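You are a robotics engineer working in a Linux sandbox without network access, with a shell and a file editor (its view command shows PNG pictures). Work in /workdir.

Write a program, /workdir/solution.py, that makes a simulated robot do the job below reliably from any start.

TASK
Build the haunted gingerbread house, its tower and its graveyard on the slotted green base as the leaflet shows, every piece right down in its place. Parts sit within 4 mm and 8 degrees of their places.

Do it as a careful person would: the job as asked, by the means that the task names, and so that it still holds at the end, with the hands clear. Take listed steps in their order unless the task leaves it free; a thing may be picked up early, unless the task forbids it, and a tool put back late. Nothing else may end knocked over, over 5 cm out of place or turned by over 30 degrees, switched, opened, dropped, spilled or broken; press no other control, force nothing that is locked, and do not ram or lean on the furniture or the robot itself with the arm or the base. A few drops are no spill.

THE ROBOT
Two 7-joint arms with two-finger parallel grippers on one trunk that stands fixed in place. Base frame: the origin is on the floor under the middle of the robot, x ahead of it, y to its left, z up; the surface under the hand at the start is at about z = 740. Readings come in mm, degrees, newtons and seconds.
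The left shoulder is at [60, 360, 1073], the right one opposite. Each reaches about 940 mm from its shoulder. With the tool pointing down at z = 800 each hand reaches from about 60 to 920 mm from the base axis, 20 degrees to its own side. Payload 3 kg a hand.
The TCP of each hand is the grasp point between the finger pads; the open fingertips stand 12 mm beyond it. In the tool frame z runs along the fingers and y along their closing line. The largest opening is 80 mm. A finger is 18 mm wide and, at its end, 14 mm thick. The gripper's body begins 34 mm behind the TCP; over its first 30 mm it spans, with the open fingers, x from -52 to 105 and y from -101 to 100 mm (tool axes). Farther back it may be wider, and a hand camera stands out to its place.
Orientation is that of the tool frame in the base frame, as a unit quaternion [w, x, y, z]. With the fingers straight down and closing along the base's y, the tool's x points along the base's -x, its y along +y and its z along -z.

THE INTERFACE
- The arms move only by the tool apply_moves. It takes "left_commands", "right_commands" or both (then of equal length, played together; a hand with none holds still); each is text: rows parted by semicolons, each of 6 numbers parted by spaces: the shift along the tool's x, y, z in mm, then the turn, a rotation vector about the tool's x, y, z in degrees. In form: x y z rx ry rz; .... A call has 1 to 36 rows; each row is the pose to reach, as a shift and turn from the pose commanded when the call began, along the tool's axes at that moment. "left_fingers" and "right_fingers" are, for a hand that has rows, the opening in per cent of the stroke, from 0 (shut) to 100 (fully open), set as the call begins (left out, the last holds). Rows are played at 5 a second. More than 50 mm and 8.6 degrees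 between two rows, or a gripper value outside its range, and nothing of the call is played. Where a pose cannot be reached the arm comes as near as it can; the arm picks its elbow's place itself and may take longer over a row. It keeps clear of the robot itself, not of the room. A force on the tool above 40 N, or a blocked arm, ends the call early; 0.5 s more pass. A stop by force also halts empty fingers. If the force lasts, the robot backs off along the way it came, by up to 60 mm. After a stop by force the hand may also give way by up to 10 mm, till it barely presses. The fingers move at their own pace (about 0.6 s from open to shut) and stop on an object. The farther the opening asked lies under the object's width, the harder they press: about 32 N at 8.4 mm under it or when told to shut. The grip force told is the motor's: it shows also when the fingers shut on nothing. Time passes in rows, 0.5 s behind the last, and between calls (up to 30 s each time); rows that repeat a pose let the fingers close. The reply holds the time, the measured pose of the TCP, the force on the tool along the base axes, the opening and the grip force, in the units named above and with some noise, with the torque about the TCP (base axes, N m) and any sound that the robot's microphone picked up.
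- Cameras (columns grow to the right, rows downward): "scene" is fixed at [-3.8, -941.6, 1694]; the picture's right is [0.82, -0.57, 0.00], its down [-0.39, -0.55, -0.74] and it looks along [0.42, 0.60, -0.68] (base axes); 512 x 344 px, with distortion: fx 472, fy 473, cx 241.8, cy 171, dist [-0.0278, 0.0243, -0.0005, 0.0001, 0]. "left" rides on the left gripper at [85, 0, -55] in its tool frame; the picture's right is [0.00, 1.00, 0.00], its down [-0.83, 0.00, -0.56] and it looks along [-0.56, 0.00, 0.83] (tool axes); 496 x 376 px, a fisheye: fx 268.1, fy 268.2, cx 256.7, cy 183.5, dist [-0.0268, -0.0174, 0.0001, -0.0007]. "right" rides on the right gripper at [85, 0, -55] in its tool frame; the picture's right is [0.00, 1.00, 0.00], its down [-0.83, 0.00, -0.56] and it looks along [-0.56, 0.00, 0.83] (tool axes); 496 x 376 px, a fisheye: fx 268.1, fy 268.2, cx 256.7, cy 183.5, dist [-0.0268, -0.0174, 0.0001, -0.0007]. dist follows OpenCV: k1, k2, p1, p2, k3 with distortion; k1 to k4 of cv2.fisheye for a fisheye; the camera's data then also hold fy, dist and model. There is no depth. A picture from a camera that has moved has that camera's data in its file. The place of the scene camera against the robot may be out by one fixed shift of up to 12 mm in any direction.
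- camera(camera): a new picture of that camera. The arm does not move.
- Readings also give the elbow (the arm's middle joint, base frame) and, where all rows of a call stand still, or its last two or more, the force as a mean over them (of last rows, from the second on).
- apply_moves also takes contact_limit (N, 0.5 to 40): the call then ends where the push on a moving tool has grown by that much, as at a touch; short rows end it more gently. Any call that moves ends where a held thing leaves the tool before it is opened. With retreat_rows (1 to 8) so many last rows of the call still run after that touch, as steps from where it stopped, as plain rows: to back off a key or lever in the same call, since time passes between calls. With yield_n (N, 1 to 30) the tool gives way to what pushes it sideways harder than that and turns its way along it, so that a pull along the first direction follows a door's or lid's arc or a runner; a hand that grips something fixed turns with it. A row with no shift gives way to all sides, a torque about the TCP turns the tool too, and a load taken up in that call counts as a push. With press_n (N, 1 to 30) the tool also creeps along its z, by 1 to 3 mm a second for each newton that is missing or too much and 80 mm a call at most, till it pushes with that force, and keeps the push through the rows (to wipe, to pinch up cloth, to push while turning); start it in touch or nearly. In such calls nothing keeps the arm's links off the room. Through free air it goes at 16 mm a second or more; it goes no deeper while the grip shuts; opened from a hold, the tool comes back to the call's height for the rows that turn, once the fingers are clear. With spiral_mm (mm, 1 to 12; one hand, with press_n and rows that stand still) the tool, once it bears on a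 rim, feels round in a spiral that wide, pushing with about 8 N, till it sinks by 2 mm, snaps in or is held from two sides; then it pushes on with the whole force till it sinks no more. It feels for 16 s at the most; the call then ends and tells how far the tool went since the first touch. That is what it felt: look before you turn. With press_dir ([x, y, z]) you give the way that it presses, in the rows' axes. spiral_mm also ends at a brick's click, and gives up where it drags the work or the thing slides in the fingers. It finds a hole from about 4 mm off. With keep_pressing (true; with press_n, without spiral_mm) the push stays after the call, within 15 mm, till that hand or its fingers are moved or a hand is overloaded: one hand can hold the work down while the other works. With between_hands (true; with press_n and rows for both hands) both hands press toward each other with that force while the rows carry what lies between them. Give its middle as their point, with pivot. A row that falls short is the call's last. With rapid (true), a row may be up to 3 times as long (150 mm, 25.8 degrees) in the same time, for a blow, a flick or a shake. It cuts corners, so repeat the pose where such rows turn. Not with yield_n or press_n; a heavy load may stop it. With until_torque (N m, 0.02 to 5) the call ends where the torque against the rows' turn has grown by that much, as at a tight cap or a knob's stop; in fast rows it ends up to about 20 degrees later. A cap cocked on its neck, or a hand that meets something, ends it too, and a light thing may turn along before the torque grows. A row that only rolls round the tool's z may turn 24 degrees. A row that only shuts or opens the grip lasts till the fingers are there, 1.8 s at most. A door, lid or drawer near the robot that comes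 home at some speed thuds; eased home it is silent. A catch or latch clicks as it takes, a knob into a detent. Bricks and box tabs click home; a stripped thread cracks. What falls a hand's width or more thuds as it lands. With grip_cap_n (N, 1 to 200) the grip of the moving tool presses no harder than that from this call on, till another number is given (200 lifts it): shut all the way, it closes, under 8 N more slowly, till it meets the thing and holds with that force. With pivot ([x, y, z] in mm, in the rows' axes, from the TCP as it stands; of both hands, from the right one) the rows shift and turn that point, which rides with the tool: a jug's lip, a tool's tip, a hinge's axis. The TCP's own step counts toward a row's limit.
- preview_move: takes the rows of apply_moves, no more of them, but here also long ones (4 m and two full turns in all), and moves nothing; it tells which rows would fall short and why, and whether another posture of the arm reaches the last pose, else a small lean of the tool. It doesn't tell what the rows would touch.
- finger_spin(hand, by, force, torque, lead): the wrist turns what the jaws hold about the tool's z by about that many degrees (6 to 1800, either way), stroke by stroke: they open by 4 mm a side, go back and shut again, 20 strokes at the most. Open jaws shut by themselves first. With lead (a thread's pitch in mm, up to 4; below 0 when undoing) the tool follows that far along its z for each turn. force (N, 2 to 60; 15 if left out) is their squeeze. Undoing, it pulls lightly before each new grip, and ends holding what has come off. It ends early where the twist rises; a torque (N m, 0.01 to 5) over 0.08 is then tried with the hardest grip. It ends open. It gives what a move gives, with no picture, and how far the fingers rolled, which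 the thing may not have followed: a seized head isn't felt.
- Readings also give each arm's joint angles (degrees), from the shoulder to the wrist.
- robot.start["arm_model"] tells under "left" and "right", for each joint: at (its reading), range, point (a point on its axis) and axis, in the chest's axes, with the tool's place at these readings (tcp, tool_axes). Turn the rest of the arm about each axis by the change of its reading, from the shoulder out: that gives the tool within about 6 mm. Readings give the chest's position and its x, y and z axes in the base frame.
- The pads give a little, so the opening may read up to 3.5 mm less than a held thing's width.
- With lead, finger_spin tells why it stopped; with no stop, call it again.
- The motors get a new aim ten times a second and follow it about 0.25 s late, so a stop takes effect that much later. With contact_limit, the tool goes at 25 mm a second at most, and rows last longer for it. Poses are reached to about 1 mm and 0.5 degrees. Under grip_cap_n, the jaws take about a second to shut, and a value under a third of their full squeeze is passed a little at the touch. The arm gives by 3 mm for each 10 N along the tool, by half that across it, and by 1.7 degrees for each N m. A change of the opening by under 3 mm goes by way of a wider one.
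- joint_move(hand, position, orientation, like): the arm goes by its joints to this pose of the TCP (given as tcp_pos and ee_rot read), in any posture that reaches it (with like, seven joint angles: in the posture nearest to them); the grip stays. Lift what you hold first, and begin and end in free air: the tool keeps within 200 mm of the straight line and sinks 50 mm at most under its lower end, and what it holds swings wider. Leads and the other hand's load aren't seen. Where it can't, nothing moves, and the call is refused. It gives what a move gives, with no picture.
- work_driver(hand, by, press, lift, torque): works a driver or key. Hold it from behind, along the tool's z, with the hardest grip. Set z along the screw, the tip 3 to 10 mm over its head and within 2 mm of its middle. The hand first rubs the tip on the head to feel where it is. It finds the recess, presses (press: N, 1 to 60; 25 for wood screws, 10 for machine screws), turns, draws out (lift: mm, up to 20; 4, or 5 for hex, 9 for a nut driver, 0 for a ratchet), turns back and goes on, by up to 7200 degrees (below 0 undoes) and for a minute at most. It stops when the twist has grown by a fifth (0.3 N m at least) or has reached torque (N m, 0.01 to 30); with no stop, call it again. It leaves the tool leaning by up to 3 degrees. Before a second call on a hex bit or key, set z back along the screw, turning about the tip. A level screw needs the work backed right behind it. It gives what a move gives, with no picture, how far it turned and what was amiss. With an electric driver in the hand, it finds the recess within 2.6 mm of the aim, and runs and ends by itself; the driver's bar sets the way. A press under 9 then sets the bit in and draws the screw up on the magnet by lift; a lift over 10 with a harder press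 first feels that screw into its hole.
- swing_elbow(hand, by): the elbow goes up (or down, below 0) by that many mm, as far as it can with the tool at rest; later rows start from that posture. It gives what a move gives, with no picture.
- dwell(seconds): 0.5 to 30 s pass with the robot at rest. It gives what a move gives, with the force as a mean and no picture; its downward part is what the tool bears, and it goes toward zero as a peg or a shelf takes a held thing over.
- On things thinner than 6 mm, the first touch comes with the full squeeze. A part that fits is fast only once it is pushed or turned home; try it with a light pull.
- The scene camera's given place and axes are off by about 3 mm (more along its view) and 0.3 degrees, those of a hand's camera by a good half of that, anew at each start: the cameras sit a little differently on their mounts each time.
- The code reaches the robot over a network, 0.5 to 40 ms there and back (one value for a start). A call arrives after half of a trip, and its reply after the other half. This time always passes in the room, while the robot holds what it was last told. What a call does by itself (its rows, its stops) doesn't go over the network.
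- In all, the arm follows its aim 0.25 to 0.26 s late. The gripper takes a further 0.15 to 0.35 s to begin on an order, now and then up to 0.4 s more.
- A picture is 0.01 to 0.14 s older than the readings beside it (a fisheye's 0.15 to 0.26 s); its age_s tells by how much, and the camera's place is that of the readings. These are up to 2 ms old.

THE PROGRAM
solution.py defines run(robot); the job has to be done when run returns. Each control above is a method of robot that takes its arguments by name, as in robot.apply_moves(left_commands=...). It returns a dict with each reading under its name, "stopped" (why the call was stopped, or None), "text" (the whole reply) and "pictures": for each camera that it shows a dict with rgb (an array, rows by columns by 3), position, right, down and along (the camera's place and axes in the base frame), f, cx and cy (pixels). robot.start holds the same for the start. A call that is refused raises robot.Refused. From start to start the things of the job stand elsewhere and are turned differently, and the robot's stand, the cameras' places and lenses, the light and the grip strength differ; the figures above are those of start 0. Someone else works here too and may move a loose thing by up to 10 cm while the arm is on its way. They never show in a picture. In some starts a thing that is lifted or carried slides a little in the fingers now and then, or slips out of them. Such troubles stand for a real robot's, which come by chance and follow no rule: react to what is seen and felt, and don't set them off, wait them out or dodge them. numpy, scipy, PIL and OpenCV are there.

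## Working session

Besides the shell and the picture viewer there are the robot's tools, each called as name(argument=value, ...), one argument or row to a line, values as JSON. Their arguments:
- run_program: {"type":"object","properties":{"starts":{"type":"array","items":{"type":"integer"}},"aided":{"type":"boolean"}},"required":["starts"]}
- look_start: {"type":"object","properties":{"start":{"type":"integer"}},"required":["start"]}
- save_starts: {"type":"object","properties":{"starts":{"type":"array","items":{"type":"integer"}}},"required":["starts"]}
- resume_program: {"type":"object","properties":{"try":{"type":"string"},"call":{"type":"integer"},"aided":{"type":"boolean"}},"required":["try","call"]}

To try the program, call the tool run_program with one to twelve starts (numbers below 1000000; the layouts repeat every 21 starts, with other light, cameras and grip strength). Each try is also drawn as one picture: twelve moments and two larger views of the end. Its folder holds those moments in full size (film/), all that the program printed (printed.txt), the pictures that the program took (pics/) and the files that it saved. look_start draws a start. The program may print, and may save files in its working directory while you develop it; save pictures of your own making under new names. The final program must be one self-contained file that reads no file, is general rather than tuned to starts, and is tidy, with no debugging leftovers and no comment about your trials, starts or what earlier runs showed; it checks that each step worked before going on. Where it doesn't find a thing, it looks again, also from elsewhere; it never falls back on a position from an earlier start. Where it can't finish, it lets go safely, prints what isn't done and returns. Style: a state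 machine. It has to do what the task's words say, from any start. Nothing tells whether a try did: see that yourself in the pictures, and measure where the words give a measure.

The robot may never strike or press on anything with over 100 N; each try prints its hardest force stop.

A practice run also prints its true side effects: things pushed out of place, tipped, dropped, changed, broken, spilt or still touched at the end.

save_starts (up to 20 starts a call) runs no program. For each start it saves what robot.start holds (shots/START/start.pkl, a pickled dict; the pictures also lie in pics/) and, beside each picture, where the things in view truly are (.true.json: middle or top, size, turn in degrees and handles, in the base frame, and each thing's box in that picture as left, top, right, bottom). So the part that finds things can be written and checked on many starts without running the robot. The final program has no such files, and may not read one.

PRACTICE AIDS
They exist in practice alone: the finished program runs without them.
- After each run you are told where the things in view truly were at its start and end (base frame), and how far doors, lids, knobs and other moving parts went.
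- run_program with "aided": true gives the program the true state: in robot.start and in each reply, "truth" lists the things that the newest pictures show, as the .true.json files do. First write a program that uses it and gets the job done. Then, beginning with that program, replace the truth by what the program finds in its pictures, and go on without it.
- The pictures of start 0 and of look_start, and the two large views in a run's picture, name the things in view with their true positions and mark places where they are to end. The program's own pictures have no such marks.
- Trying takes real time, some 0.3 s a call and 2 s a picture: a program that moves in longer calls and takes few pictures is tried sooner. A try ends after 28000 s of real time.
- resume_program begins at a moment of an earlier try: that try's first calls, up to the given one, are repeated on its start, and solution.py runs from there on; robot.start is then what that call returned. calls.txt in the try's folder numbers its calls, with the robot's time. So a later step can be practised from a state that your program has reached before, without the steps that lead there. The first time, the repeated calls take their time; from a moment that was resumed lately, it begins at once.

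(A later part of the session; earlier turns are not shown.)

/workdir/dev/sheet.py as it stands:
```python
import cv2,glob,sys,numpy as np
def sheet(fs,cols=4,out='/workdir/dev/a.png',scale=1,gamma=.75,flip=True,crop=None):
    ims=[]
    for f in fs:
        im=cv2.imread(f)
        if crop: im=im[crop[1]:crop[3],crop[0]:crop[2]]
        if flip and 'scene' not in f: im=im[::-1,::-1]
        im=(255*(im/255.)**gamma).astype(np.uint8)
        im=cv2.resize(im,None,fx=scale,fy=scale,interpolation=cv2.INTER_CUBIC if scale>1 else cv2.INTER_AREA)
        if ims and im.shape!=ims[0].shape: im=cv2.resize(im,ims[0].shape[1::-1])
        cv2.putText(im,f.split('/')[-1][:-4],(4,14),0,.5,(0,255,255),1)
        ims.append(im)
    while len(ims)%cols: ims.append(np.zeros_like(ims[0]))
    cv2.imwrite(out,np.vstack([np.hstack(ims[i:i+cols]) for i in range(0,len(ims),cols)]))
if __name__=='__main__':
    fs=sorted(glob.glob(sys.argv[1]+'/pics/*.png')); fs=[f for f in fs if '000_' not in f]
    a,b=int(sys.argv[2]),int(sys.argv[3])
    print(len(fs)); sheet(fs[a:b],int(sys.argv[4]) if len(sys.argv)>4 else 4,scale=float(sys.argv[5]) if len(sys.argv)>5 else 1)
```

run_program(
  starts=[53,54,55,56,57,58,59,60,61,62,63],
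  aided=true,
)

```text
start 53: the program ran to its end; ended at 39 s after 23 calls; force stops 0; side effects: none; picture: runs/013_start53/film.png
truly, at the start (base frame, mm): slotted garden base middle [580.0, 58.0, 760.0], turned -90.0 degrees; door gable middle [590.0, 273.0, 813.0], turned -90.0 degrees; window gable middle [680.0, 273.0, 813.0], turned -90.0 degrees; side wall middle [535.0, 273.0, 789.0], turned -90.0 degrees; side wall middle [590.0, 378.0, 789.0], turned -90.0 degrees; biscuit tree middle [680.0, 378.0, 805.0], turned -90.0 degrees; fence middle [480.0, 273.0, 775.0], turned -90.0 degrees; fence middle [535.0, 378.0, 775.0], turned -90.0 degrees; gravestone middle [468.0, -137.0, 778.0], turned -90.0 degrees; gravestone middle [468.0, -195.0, 778.0], turned -90.0 degrees; gravestone middle [468.0, -253.0, 778.0], turned -90.0 degrees; chocolate roof middle [678.0, -204.0, 788.0], turned -90.0 degrees; chimney middle [391.0, -181.0, 757.0], turned -2.0 degrees; wide tower drum middle [428.0, -26.0, 783.0], turned 10.0 degrees; slim tower drum middle [430.0, 82.0, 777.0], turned -13.0 degrees; spire middle [661.0, -314.0, 781.0], turned 120.0 degrees
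truly, at the end (base frame, mm): slotted garden base middle [580.0, 58.0, 760.0], turned -90.0 degrees; door gable middle [590.0, 273.0, 813.0], turned -90.0 degrees; window gable middle [680.0, 273.0, 813.0], turned -90.0 degrees; side wall middle [535.0, 273.0, 789.0], turned -90.0 degrees; side wall middle [590.0, 378.0, 789.0], turned -90.0 degrees; biscuit tree middle [680.0, 378.0, 805.0], turned -90.0 degrees; fence middle [480.0, 273.0, 775.0], turned -90.0 degrees; fence middle [535.0, 378.0, 775.0], turned -90.0 degrees; gravestone middle [468.0, -137.0, 778.0], turned -90.0 degrees; gravestone middle [468.0, -195.0, 778.0], turned -90.0 degrees; gravestone middle [468.0, -253.0, 778.0], turned -90.0 degrees; chocolate roof middle [678.0, -204.0, 788.0], turned -90.0 degrees; chimney middle [391.0, -181.0, 757.0], turned -2.0 degrees; wide tower drum middle [428.0, -26.0, 783.0], turned 10.0 degrees; slim tower drum middle [430.0, 82.0, 777.0], turned -13.0 degrees; spire middle [661.0, -314.0, 781.0], turned 120.0 degrees
total 46

start 54: the program ran to its end; ended at 36 s after 22 calls; force stops 0; side effects: none; picture: runs/013_start54/film.png
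truly, at the start (base frame, mm): slotted garden base middle [658.0, 6.0, 760.0], turned 78.0 degrees; door gable middle [640.0, 223.0, 813.0], turned -90.0 degrees; window gable middle [730.0, 223.0, 813.0], turned -90.0 degrees; side wall middle [585.0, 223.0, 789.0], turned -90.0 degrees; side wall middle [640.0, 328.0, 789.0], turned -90.0 degrees; biscuit tree middle [730.0, 328.0, 805.0], turned -90.0 degrees; fence middle [530.0, 223.0, 775.0], turned -90.0 degrees; fence middle [585.0, 328.0, 775.0], turned -90.0 degrees; gravestone middle [518.0, -187.0, 778.0], turned -90.0 degrees; gravestone middle [518.0, -245.0, 778.0], turned -90.0 degrees; gravestone middle [518.0, -303.0, 778.0], turned -90.0 degrees; chocolate roof middle [728.0, -254.0, 788.0], turned -90.0 degrees; chimney middle [743.0, -355.0, 769.0], turned -130.0 degrees; wide tower drum middle [477.0, -227.0, 783.0], turned 92.0 degrees; slim tower drum middle [494.0, 21.0, 777.0], turned 43.0 degrees; spire middle [641.0, -435.0, 754.0], turned 109.0 degrees
truly, at the end (base frame, mm): slotted garden base middle [658.0, 6.0, 760.0], turned 78.0 degrees; door gable middle [640.0, 223.0, 813.0], turned -90.0 degrees; window gable middle [730.0, 223.0, 813.0], turned -90.0 degrees; side wall middle [585.0, 223.0, 789.0], turned -90.0 degrees; side wall middle [640.0, 328.0, 789.0], turned -90.0 degrees; biscuit tree middle [730.0, 328.0, 805.0], turned -90.0 degrees; fence middle [530.0, 223.0, 775.0], turned -90.0 degrees; fence middle [585.0, 328.0, 775.0], turned -90.0 degrees; gravestone middle [518.0, -187.0, 778.0], turned -90.0 degrees; gravestone middle [518.0, -245.0, 778.0], turned -90.0 degrees; gravestone middle [518.0, -303.0, 778.0], turned -90.0 degrees; chocolate roof middle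 [728.0, -254.0, 788.0], turned -90.0 degrees; chimney middle [743.0, -355.0, 769.0], turned -130.0 degrees; wide tower drum middle [477.0, -227.0, 783.0], turned 92.0 degrees; slim tower drum middle [494.0, 21.0, 777.0], turned 43.0 degrees; spire middle [641.0, -435.0, 754.0], turned 109.0 degrees
total 42

start 55: the program ran to its end; ended at 38 s after 22 calls; force stops 0; side effects: none; picture: runs/013_start55/film.png
truly, at the start (base frame, mm): slotted garden base middle [642.0, -58.0, 760.0], turned -173.0 degrees; door gable middle [690.0, 123.0, 813.0], turned -90.0 degrees; window gable middle [780.0, 123.0, 813.0], turned -90.0 degrees; side wall middle [635.0, 123.0, 789.0], turned -90.0 degrees; side wall middle [690.0, 228.0, 789.0], turned -90.0 degrees; biscuit tree middle [780.0, 228.0, 805.0], turned -90.0 degrees; fence middle [580.0, 123.0, 775.0], turned -90.0 degrees; fence middle [635.0, 228.0, 775.0], turned -90.0 degrees; gravestone middle [568.0, -287.0, 778.0], turned -90.0 degrees; gravestone middle [568.0, -345.0, 778.0], turned -90.0 degrees; gravestone middle [568.0, -403.0, 778.0], turned -90.0 degrees; chocolate roof middle [778.0, -326.0, 788.0], turned -93.0 degrees; chimney middle [501.0, -395.0, 757.0], turned -74.0 degrees; wide tower drum middle [789.0, -461.0, 783.0], turned -129.0 degrees; slim tower drum middle [889.0, -299.0, 756.0], turned -93.0 degrees; spire middle [582.0, -555.0, 754.0], turned -70.0 degrees
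truly, at the end (base frame, mm): slotted garden base middle [642.0, -58.0, 760.0], turned -173.0 degrees; door gable middle [690.0, 123.0, 813.0], turned -90.0 degrees; window gable middle [780.0, 123.0, 813.0], turned -90.0 degrees; side wall middle [635.0, 123.0, 789.0], turned -90.0 degrees; side wall middle [690.0, 228.0, 789.0], turned -90.0 degrees; biscuit tree middle [780.0, 228.0, 805.0], turned -90.0 degrees; fence middle [580.0, 123.0, 775.0], turned -90.0 degrees; fence middle [635.0, 228.0, 775.0], turned -90.0 degrees; gravestone middle [568.0, -287.0, 778.0], turned -90.0 degrees; gravestone middle [568.0, -345.0, 778.0], turned -90.0 degrees; gravestone middle [568.0, -403.0, 778.0], turned -90.0 degrees; chocolate roof middle [778.0, -326.0, 788.0], turned -93.0 degrees; chimney middle [501.0, -395.0, 757.0], turned -74.0 degrees; wide tower drum middle [789.0, -461.0, 783.0], turned -129.0 degrees; slim tower drum middle [889.0, -299.0, 756.0], turned -93.0 degrees; spire middle [582.0, -555.0, 754.0], turned -70.0 degrees
total 44

start 56: the program ran to its end; ended at 43 s after 23 calls; force stops 0; side effects: none; picture: runs/013_start56/film.png
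truly, at the start (base frame, mm): slotted garden base middle [630.0, 58.0, 760.0], turned -90.0 degrees; door gable middle [640.0, 273.0, 813.0], turned -90.0 degrees; window gable middle [730.0, 273.0, 813.0], turned -90.0 degrees; side wall middle [585.0, 273.0, 789.0], turned -90.0 degrees; side wall middle [640.0, 378.0, 789.0], turned -90.0 degrees; biscuit tree middle [730.0, 378.0, 805.0], turned -90.0 degrees; fence middle [530.0, 273.0, 775.0], turned -90.0 degrees; fence middle [585.0, 378.0, 775.0], turned -90.0 degrees; gravestone middle [518.0, -137.0, 778.0], turned -90.0 degrees; gravestone middle [518.0, -195.0, 778.0], turned -90.0 degrees; gravestone middle [518.0, -253.0, 778.0], turned -90.0 degrees; chocolate roof middle [764.0, -178.0, 788.0], turned -95.0 degrees; chimney middle [737.0, -286.0, 769.0], turned 147.0 degrees; wide tower drum middle [481.0, 31.0, 783.0], turned -2.0 degrees; slim tower drum middle [604.0, -367.0, 765.0], turned 76.0 degrees; spire middle [515.0, -395.0, 754.0], turned -120.0 degrees
truly, at the end (base frame, mm): slotted garden base middle [630.0, 58.0, 760.0], turned -90.0 degrees; door gable middle [640.0, 273.0, 813.0], turned -90.0 degrees; window gable middle [730.0, 273.0, 813.0], turned -90.0 degrees; side wall middle [585.0, 273.0, 789.0], turned -90.0 degrees; side wall middle [640.0, 378.0, 789.0], turned -90.0 degrees; biscuit tree middle [730.0, 378.0, 805.0], turned -90.0 degrees; fence middle [530.0, 273.0, 775.0], turned -90.0 degrees; fence middle [585.0, 378.0, 775.0], turned -90.0 degrees; gravestone middle [518.0, -137.0, 778.0], turned -90.0 degrees; gravestone middle [518.0, -195.0, 778.0], turned -90.0 degrees; gravestone middle [518.0, -253.0, 778.0], turned -90.0 degrees; chocolate roof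 middle [764.0, -178.0, 788.0], turned -95.0 degrees; chimney middle [737.0, -286.0, 769.0], turned 147.0 degrees; wide tower drum middle [481.0, 31.0, 783.0], turned -2.0 degrees; slim tower drum middle [604.0, -367.0, 765.0], turned 76.0 degrees; spire middle [515.0, -395.0, 754.0], turned -120.0 degrees
total 47

start 57: the program ran to its end; ended at 37 s after 23 calls; force stops 0; side effects: none; picture: runs/013_start57/film.png
truly, at the start (base frame, mm): slotted garden base middle [680.0, -92.0, 760.0], turned -90.0 degrees; door gable middle [690.0, 123.0, 813.0], turned -90.0 degrees; window gable middle [780.0, 123.0, 813.0], turned -90.0 degrees; side wall middle [635.0, 123.0, 789.0], turned -90.0 degrees; side wall middle [690.0, 228.0, 789.0], turned -90.0 degrees; biscuit tree middle [780.0, 228.0, 805.0], turned -90.0 degrees; fence middle [580.0, 123.0, 775.0], turned -90.0 degrees; fence middle [635.0, 228.0, 775.0], turned -90.0 degrees; gravestone middle [568.0, -287.0, 778.0], turned -90.0 degrees; gravestone middle [568.0, -345.0, 778.0], turned -90.0 degrees; gravestone middle [568.0, -403.0, 778.0], turned -90.0 degrees; chocolate roof middle [688.0, -528.0, 782.0], turned -179.0 degrees; chimney middle [801.0, -459.0, 769.0], turned 38.0 degrees; wide tower drum middle [778.0, -293.0, 783.0], turned 57.0 degrees; slim tower drum middle [897.0, -391.0, 756.0], turned -92.0 degrees; spire middle [537.0, -476.0, 781.0], turned 77.0 degrees
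truly, at the end (base frame, mm): slotted garden base middle [680.0, -92.0, 760.0], turned -90.0 degrees; door gable middle [690.0, 123.0, 813.0], turned -90.0 degrees; window gable middle [780.0, 123.0, 813.0], turned -90.0 degrees; side wall middle [635.0, 123.0, 789.0], turned -90.0 degrees; side wall middle [690.0, 228.0, 789.0], turned -90.0 degrees; biscuit tree middle [780.0, 228.0, 805.0], turned -90.0 degrees; fence middle [580.0, 123.0, 775.0], turned -90.0 degrees; fence middle [635.0, 228.0, 775.0], turned -90.0 degrees; gravestone middle [568.0, -287.0, 778.0], turned -90.0 degrees; gravestone middle [568.0, -345.0, 778.0], turned -90.0 degrees; gravestone middle [568.0, -403.0, 778.0], turned -90.0 degrees; chocolate roof middle [688.0, -528.0, 782.0], turned -179.0 degrees; chimney middle [801.0, -459.0, 769.0], turned 38.0 degrees; wide tower drum middle [778.0, -293.0, 783.0], turned 57.0 degrees; slim tower drum middle [897.0, -391.0, 756.0], turned -92.0 degrees; spire middle [537.0, -476.0, 781.0], turned 77.0 degrees
total 38

start 58: the program ran to its end; ended at 29 s after 20 calls; force stops 0; side effects: none; picture: runs/013_start58/film.png
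truly, at the start (base frame, mm): slotted garden base middle [786.0, 111.0, 760.0], turned 1.0 degrees; door gable middle [740.0, 273.0, 813.0], turned -90.0 degrees; window gable middle [830.0, 273.0, 813.0], turned -90.0 degrees; side wall middle [685.0, 273.0, 789.0], turned -90.0 degrees; side wall middle [740.0, 378.0, 789.0], turned -90.0 degrees; biscuit tree middle [830.0, 378.0, 805.0], turned -90.0 degrees; fence middle [630.0, 273.0, 775.0], turned -90.0 degrees; fence middle [685.0, 378.0, 775.0], turned -90.0 degrees; gravestone middle [618.0, -137.0, 778.0], turned -90.0 degrees; gravestone middle [618.0, -195.0, 778.0], turned -90.0 degrees; gravestone middle [618.0, -253.0, 778.0], turned -90.0 degrees; chocolate roof middle [872.0, -248.0, 783.0], turned 167.0 degrees; chimney middle [667.0, -386.0, 750.0], turned -108.0 degrees; wide tower drum middle [817.0, -130.0, 783.0], turned -25.0 degrees; slim tower drum middle [770.0, -66.0, 768.0], turned 165.0 degrees; spire middle [566.0, -173.0, 781.0], turned -112.0 degrees
truly, at the end (base frame, mm): slotted garden base middle [786.0, 111.0, 760.0], turned 1.0 degrees; door gable middle [740.0, 273.0, 813.0], turned -90.0 degrees; window gable middle [830.0, 273.0, 813.0], turned -90.0 degrees; side wall middle [685.0, 273.0, 789.0], turned -90.0 degrees; side wall middle [740.0, 378.0, 789.0], turned -90.0 degrees; biscuit tree middle [830.0, 378.0, 805.0], turned -90.0 degrees; fence middle [630.0, 273.0, 775.0], turned -90.0 degrees; fence middle [685.0, 378.0, 775.0], turned -90.0 degrees; gravestone middle [618.0, -137.0, 778.0], turned -90.0 degrees; gravestone middle [618.0, -195.0, 778.0], turned -90.0 degrees; gravestone middle [618.0, -253.0, 778.0], turned -90.0 degrees; chocolate roof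 middle [872.0, -248.0, 783.0], turned 167.0 degrees; chimney middle [667.0, -386.0, 750.0], turned -108.0 degrees; wide tower drum middle [817.0, -130.0, 783.0], turned -25.0 degrees; slim tower drum middle [770.0, -66.0, 768.0], turned 165.0 degrees; spire middle [566.0, -173.0, 781.0], turned -112.0 degrees
skip right -40
total 32

start 59: the program ran to its end; ended at 36 s after 22 calls; force stops 0; side effects: none; picture: runs/013_start59/film.png
truly, at the start (base frame, mm): slotted garden base middle [630.0, 58.0, 760.0], turned -90.0 degrees; door gable middle [640.0, 273.0, 813.0], turned -90.0 degrees; window gable middle [730.0, 273.0, 813.0], turned -90.0 degrees; side wall middle [585.0, 273.0, 789.0], turned -90.0 degrees; side wall middle [640.0, 378.0, 789.0], turned -90.0 degrees; biscuit tree middle [730.0, 378.0, 805.0], turned -90.0 degrees; fence middle [530.0, 273.0, 775.0], turned -90.0 degrees; fence middle [585.0, 378.0, 775.0], turned -90.0 degrees; gravestone middle [518.0, -137.0, 778.0], turned -90.0 degrees; gravestone middle [518.0, -195.0, 778.0], turned -90.0 degrees; gravestone middle [518.0, -253.0, 778.0], turned -90.0 degrees; chocolate roof middle [780.0, -237.0, 783.0], turned 172.0 degrees; chimney middle [494.0, -39.0, 769.0], turned 119.0 degrees; wide tower drum middle [601.0, -360.0, 771.0], turned 141.0 degrees; slim tower drum middle [690.0, -352.0, 765.0], turned 80.0 degrees; spire middle [496.0, -374.0, 754.0], turned -13.0 degrees
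truly, at the end (base frame, mm): slotted garden base middle [630.0, 58.0, 760.0], turned -90.0 degrees; door gable middle [640.0, 273.0, 813.0], turned -90.0 degrees; window gable middle [730.0, 273.0, 813.0], turned -90.0 degrees; side wall middle [585.0, 273.0, 789.0], turned -90.0 degrees; side wall middle [640.0, 378.0, 789.0], turned -90.0 degrees; biscuit tree middle [730.0, 378.0, 805.0], turned -90.0 degrees; fence middle [530.0, 273.0, 775.0], turned -90.0 degrees; fence middle [585.0, 378.0, 775.0], turned -90.0 degrees; gravestone middle [518.0, -137.0, 778.0], turned -90.0 degrees; gravestone middle [518.0, -195.0, 778.0], turned -90.0 degrees; gravestone middle [518.0, -253.0, 778.0], turned -90.0 degrees; chocolate roof middle [780.0, -237.0, 783.0], turned 172.0 degrees; chimney middle [494.0, -39.0, 769.0], turned 119.0 degrees; wide tower drum middle [601.0, -360.0, 771.0], turned 141.0 degrees; slim tower drum middle [690.0, -352.0, 765.0], turned 80.0 degrees; spire middle [496.0, -374.0, 754.0], turned -13.0 degrees
total 42

start 60: the program ran to its end; ended at 35 s after 22 calls; force stops 0; side effects: none; picture: runs/013_start60/film.png
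truly, at the start (base frame, mm): slotted garden base middle [721.0, -103.0, 760.0], turned -91.0 degrees; door gable middle [690.0, 123.0, 813.0], turned -90.0 degrees; window gable middle [780.0, 123.0, 813.0], turned -90.0 degrees; side wall middle [635.0, 123.0, 789.0], turned -90.0 degrees; side wall middle [690.0, 228.0, 789.0], turned -90.0 degrees; biscuit tree middle [780.0, 228.0, 805.0], turned -90.0 degrees; fence middle [580.0, 123.0, 775.0], turned -90.0 degrees; fence middle [635.0, 228.0, 775.0], turned -90.0 degrees; gravestone middle [568.0, -287.0, 778.0], turned -90.0 degrees; gravestone middle [568.0, -345.0, 778.0], turned -90.0 degrees; gravestone middle [568.0, -403.0, 778.0], turned -90.0 degrees; chocolate roof middle [796.0, -371.0, 788.0], turned -74.0 degrees; chimney middle [717.0, -539.0, 750.0], turned 169.0 degrees; wide tower drum middle [522.0, -413.0, 783.0], turned 80.0 degrees; slim tower drum middle [621.0, -548.0, 756.0], turned -178.0 degrees; spire middle [539.0, -560.0, 754.0], turned 4.0 degrees
truly, at the end (base frame, mm): slotted garden base middle [721.0, -103.0, 760.0], turned -91.0 degrees; door gable middle [690.0, 123.0, 813.0], turned -90.0 degrees; window gable middle [780.0, 123.0, 813.0], turned -90.0 degrees; side wall middle [635.0, 123.0, 789.0], turned -90.0 degrees; side wall middle [690.0, 228.0, 789.0], turned -90.0 degrees; biscuit tree middle [780.0, 228.0, 805.0], turned -90.0 degrees; fence middle [580.0, 123.0, 775.0], turned -90.0 degrees; fence middle [635.0, 228.0, 775.0], turned -90.0 degrees; gravestone middle [568.0, -287.0, 778.0], turned -90.0 degrees; gravestone middle [568.0, -345.0, 778.0], turned -90.0 degrees; gravestone middle [568.0, -403.0, 778.0], turned -90.0 degrees; chocolate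 roof middle [796.0, -371.0, 788.0], turned -74.0 degrees; chimney middle [717.0, -539.0, 750.0], turned 169.0 degrees; wide tower drum middle [522.0, -413.0, 783.0], turned 80.0 degrees; slim tower drum middle [621.0, -548.0, 756.0], turned -178.0 degrees; spire middle [539.0, -560.0, 754.0], turned 4.0 degrees
total 43

start 61: the program ran to its end; ended at 31 s after 20 calls; force stops 0; side effects: none; picture: runs/013_start61/film.png
truly, at the start (base frame, mm): slotted garden base middle [710.0, -34.0, 760.0], turned -16.0 degrees; door gable middle [740.0, 173.0, 813.0], turned -90.0 degrees; window gable middle [830.0, 173.0, 813.0], turned -90.0 degrees; side wall middle [685.0, 173.0, 789.0], turned -90.0 degrees; side wall middle [740.0, 278.0, 789.0], turned -90.0 degrees; biscuit tree middle [830.0, 278.0, 805.0], turned -90.0 degrees; fence middle [630.0, 173.0, 775.0], turned -90.0 degrees; fence middle [685.0, 278.0, 775.0], turned -90.0 degrees; gravestone middle [618.0, -237.0, 778.0], turned -90.0 degrees; gravestone middle [618.0, -295.0, 778.0], turned -90.0 degrees; gravestone middle [618.0, -353.0, 778.0], turned -90.0 degrees; chocolate roof middle [858.0, -321.0, 788.0], turned 28.0 degrees; chimney middle [846.0, -189.0, 769.0], turned 33.0 degrees; wide tower drum middle [772.0, -477.0, 760.0], turned 176.0 degrees; slim tower drum middle [541.0, -297.0, 765.0], turned 142.0 degrees; spire middle [692.0, -468.0, 769.0], turned -106.0 degrees
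truly, at the end (base frame, mm): slotted garden base middle [710.0, -34.0, 760.0], turned -16.0 degrees; door gable middle [740.0, 173.0, 813.0], turned -90.0 degrees; window gable middle [830.0, 173.0, 813.0], turned -90.0 degrees; side wall middle [685.0, 173.0, 789.0], turned -90.0 degrees; side wall middle [740.0, 278.0, 789.0], turned -90.0 degrees; biscuit tree middle [830.0, 278.0, 805.0], turned -90.0 degrees; fence middle [630.0, 173.0, 775.0], turned -90.0 degrees; fence middle [685.0, 278.0, 775.0], turned -90.0 degrees; gravestone middle [618.0, -237.0, 778.0], turned -90.0 degrees; gravestone middle [618.0, -295.0, 778.0], turned -90.0 degrees; gravestone middle [618.0, -353.0, 778.0], turned -90.0 degrees; chocolate roof middle [858.0, -321.0, 788.0], turned 28.0 degrees; chimney middle [846.0, -189.0, 769.0], turned 33.0 degrees; wide tower drum middle [772.0, -477.0, 760.0], turned 176.0 degrees; slim tower drum middle [541.0, -297.0, 765.0], turned 142.0 degrees; spire middle [692.0, -468.0, 769.0], turned -106.0 degrees
skip left -40
total 36

start 62: the program ran to its end; ended at 29 s after 20 calls; force stops 0; side effects: none; picture: runs/013_start62/film.png
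truly, at the start (base frame, mm): slotted garden base middle [730.0, -42.0, 760.0], turned -90.0 degrees; door gable middle [740.0, 173.0, 813.0], turned -90.0 degrees; window gable middle [830.0, 173.0, 813.0], turned -90.0 degrees; side wall middle [685.0, 173.0, 789.0], turned -90.0 degrees; side wall middle [740.0, 278.0, 789.0], turned -90.0 degrees; biscuit tree middle [830.0, 278.0, 805.0], turned -90.0 degrees; fence middle [630.0, 173.0, 775.0], turned -90.0 degrees; fence middle [685.0, 278.0, 775.0], turned -90.0 degrees; gravestone middle [618.0, -237.0, 778.0], turned -90.0 degrees; gravestone middle [618.0, -295.0, 778.0], turned -90.0 degrees; gravestone middle [618.0, -353.0, 778.0], turned -90.0 degrees; chocolate roof middle [914.0, -339.0, 783.0], turned 161.0 degrees; chimney middle [590.0, -112.0, 769.0], turned -1.0 degrees; wide tower drum middle [889.0, -213.0, 783.0], turned -14.0 degrees; slim tower drum middle [545.0, -218.0, 765.0], turned -137.0 degrees; spire middle [792.0, -328.0, 781.0], turned 59.0 degrees
truly, at the end (base frame, mm): slotted garden base middle [730.0, -42.0, 760.0], turned -90.0 degrees; door gable middle [740.0, 173.0, 813.0], turned -90.0 degrees; window gable middle [830.0, 173.0, 813.0], turned -90.0 degrees; side wall middle [685.0, 173.0, 789.0], turned -90.0 degrees; side wall middle [740.0, 278.0, 789.0], turned -90.0 degrees; biscuit tree middle [830.0, 278.0, 805.0], turned -90.0 degrees; fence middle [630.0, 173.0, 775.0], turned -90.0 degrees; fence middle [685.0, 278.0, 775.0], turned -90.0 degrees; gravestone middle [618.0, -237.0, 778.0], turned -90.0 degrees; gravestone middle [618.0, -295.0, 778.0], turned -90.0 degrees; gravestone middle [618.0, -353.0, 778.0], turned -90.0 degrees; chocolate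 roof middle [914.0, -339.0, 783.0], turned 161.0 degrees; chimney middle [590.0, -112.0, 769.0], turned -1.0 degrees; wide tower drum middle [889.0, -213.0, 783.0], turned -14.0 degrees; slim tower drum middle [545.0, -218.0, 765.0], turned -137.0 degrees; spire middle [792.0, -328.0, 781.0], turned 59.0 degrees
skip left -40
total 33

start 63: the program ran to its end; ended at 38 s after 23 calls; force stops 0; side effects: none; picture: runs/013_start63/film.png
truly, at the start (base frame, mm): slotted garden base middle [630.0, -92.0, 760.0], turned -90.0 degrees; door gable middle [640.0, 123.0, 813.0], turned -90.0 degrees; window gable middle [730.0, 123.0, 813.0], turned -90.0 degrees; side wall middle [585.0, 123.0, 789.0], turned -90.0 degrees; side wall middle [640.0, 228.0, 789.0], turned -90.0 degrees; biscuit tree middle [730.0, 228.0, 805.0], turned -90.0 degrees; fence middle [530.0, 123.0, 775.0], turned -90.0 degrees; fence middle [585.0, 228.0, 775.0], turned -90.0 degrees; gravestone middle [518.0, -287.0, 778.0], turned -90.0 degrees; gravestone middle [518.0, -345.0, 778.0], turned -90.0 degrees; gravestone middle [518.0, -403.0, 778.0], turned -90.0 degrees; chocolate roof middle [752.0, -343.0, 788.0], turned -58.0 degrees; chimney middle [602.0, -516.0, 757.0], turned -123.0 degrees; wide tower drum middle [474.0, -88.0, 783.0], turned -145.0 degrees; slim tower drum middle [525.0, -528.0, 756.0], turned -1.0 degrees; spire middle [499.0, -231.0, 781.0], turned 82.0 degrees
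truly, at the end (base frame, mm): slotted garden base middle [630.0, -92.0, 760.0], turned -90.0 degrees; door gable middle [640.0, 123.0, 813.0], turned -90.0 degrees; window gable middle [730.0, 123.0, 813.0], turned -90.0 degrees; side wall middle [585.0, 123.0, 789.0], turned -90.0 degrees; side wall middle [640.0, 228.0, 789.0], turned -90.0 degrees; biscuit tree middle [730.0, 228.0, 805.0], turned -90.0 degrees; fence middle [530.0, 123.0, 775.0], turned -90.0 degrees; fence middle [585.0, 228.0, 775.0], turned -90.0 degrees; gravestone middle [518.0, -287.0, 778.0], turned -90.0 degrees; gravestone middle [518.0, -345.0, 778.0], turned -90.0 degrees; gravestone middle [518.0, -403.0, 778.0], turned -90.0 degrees; chocolate roof middle [752.0, -343.0, 788.0], turned -58.0 degrees; chimney middle [602.0, -516.0, 757.0], turned -123.0 degrees; wide tower drum middle [474.0, -88.0, 783.0], turned -145.0 degrees; slim tower drum middle [525.0, -528.0, 756.0], turned -1.0 degrees; spire middle [499.0, -231.0, 781.0], turned 82.0 degrees
total 47
```

```bash
cd /workdir && python - <<'E'
import sys,glob; sys.path.insert(0,'dev')
from sheet import sheet
fs=[]
for s in range(43,64):
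    d=glob.glob(f'runs/01[23]_start{s}')[0]
    r=[f for f in sorted(glob.glob(d+'/pics/*right.png')) if '000_' not in f]
    fs.append(r[1 if s%2 else 2])
sheet(fs,5,scale=0.76,gamma=1)
E
```

```text
(no output)
```

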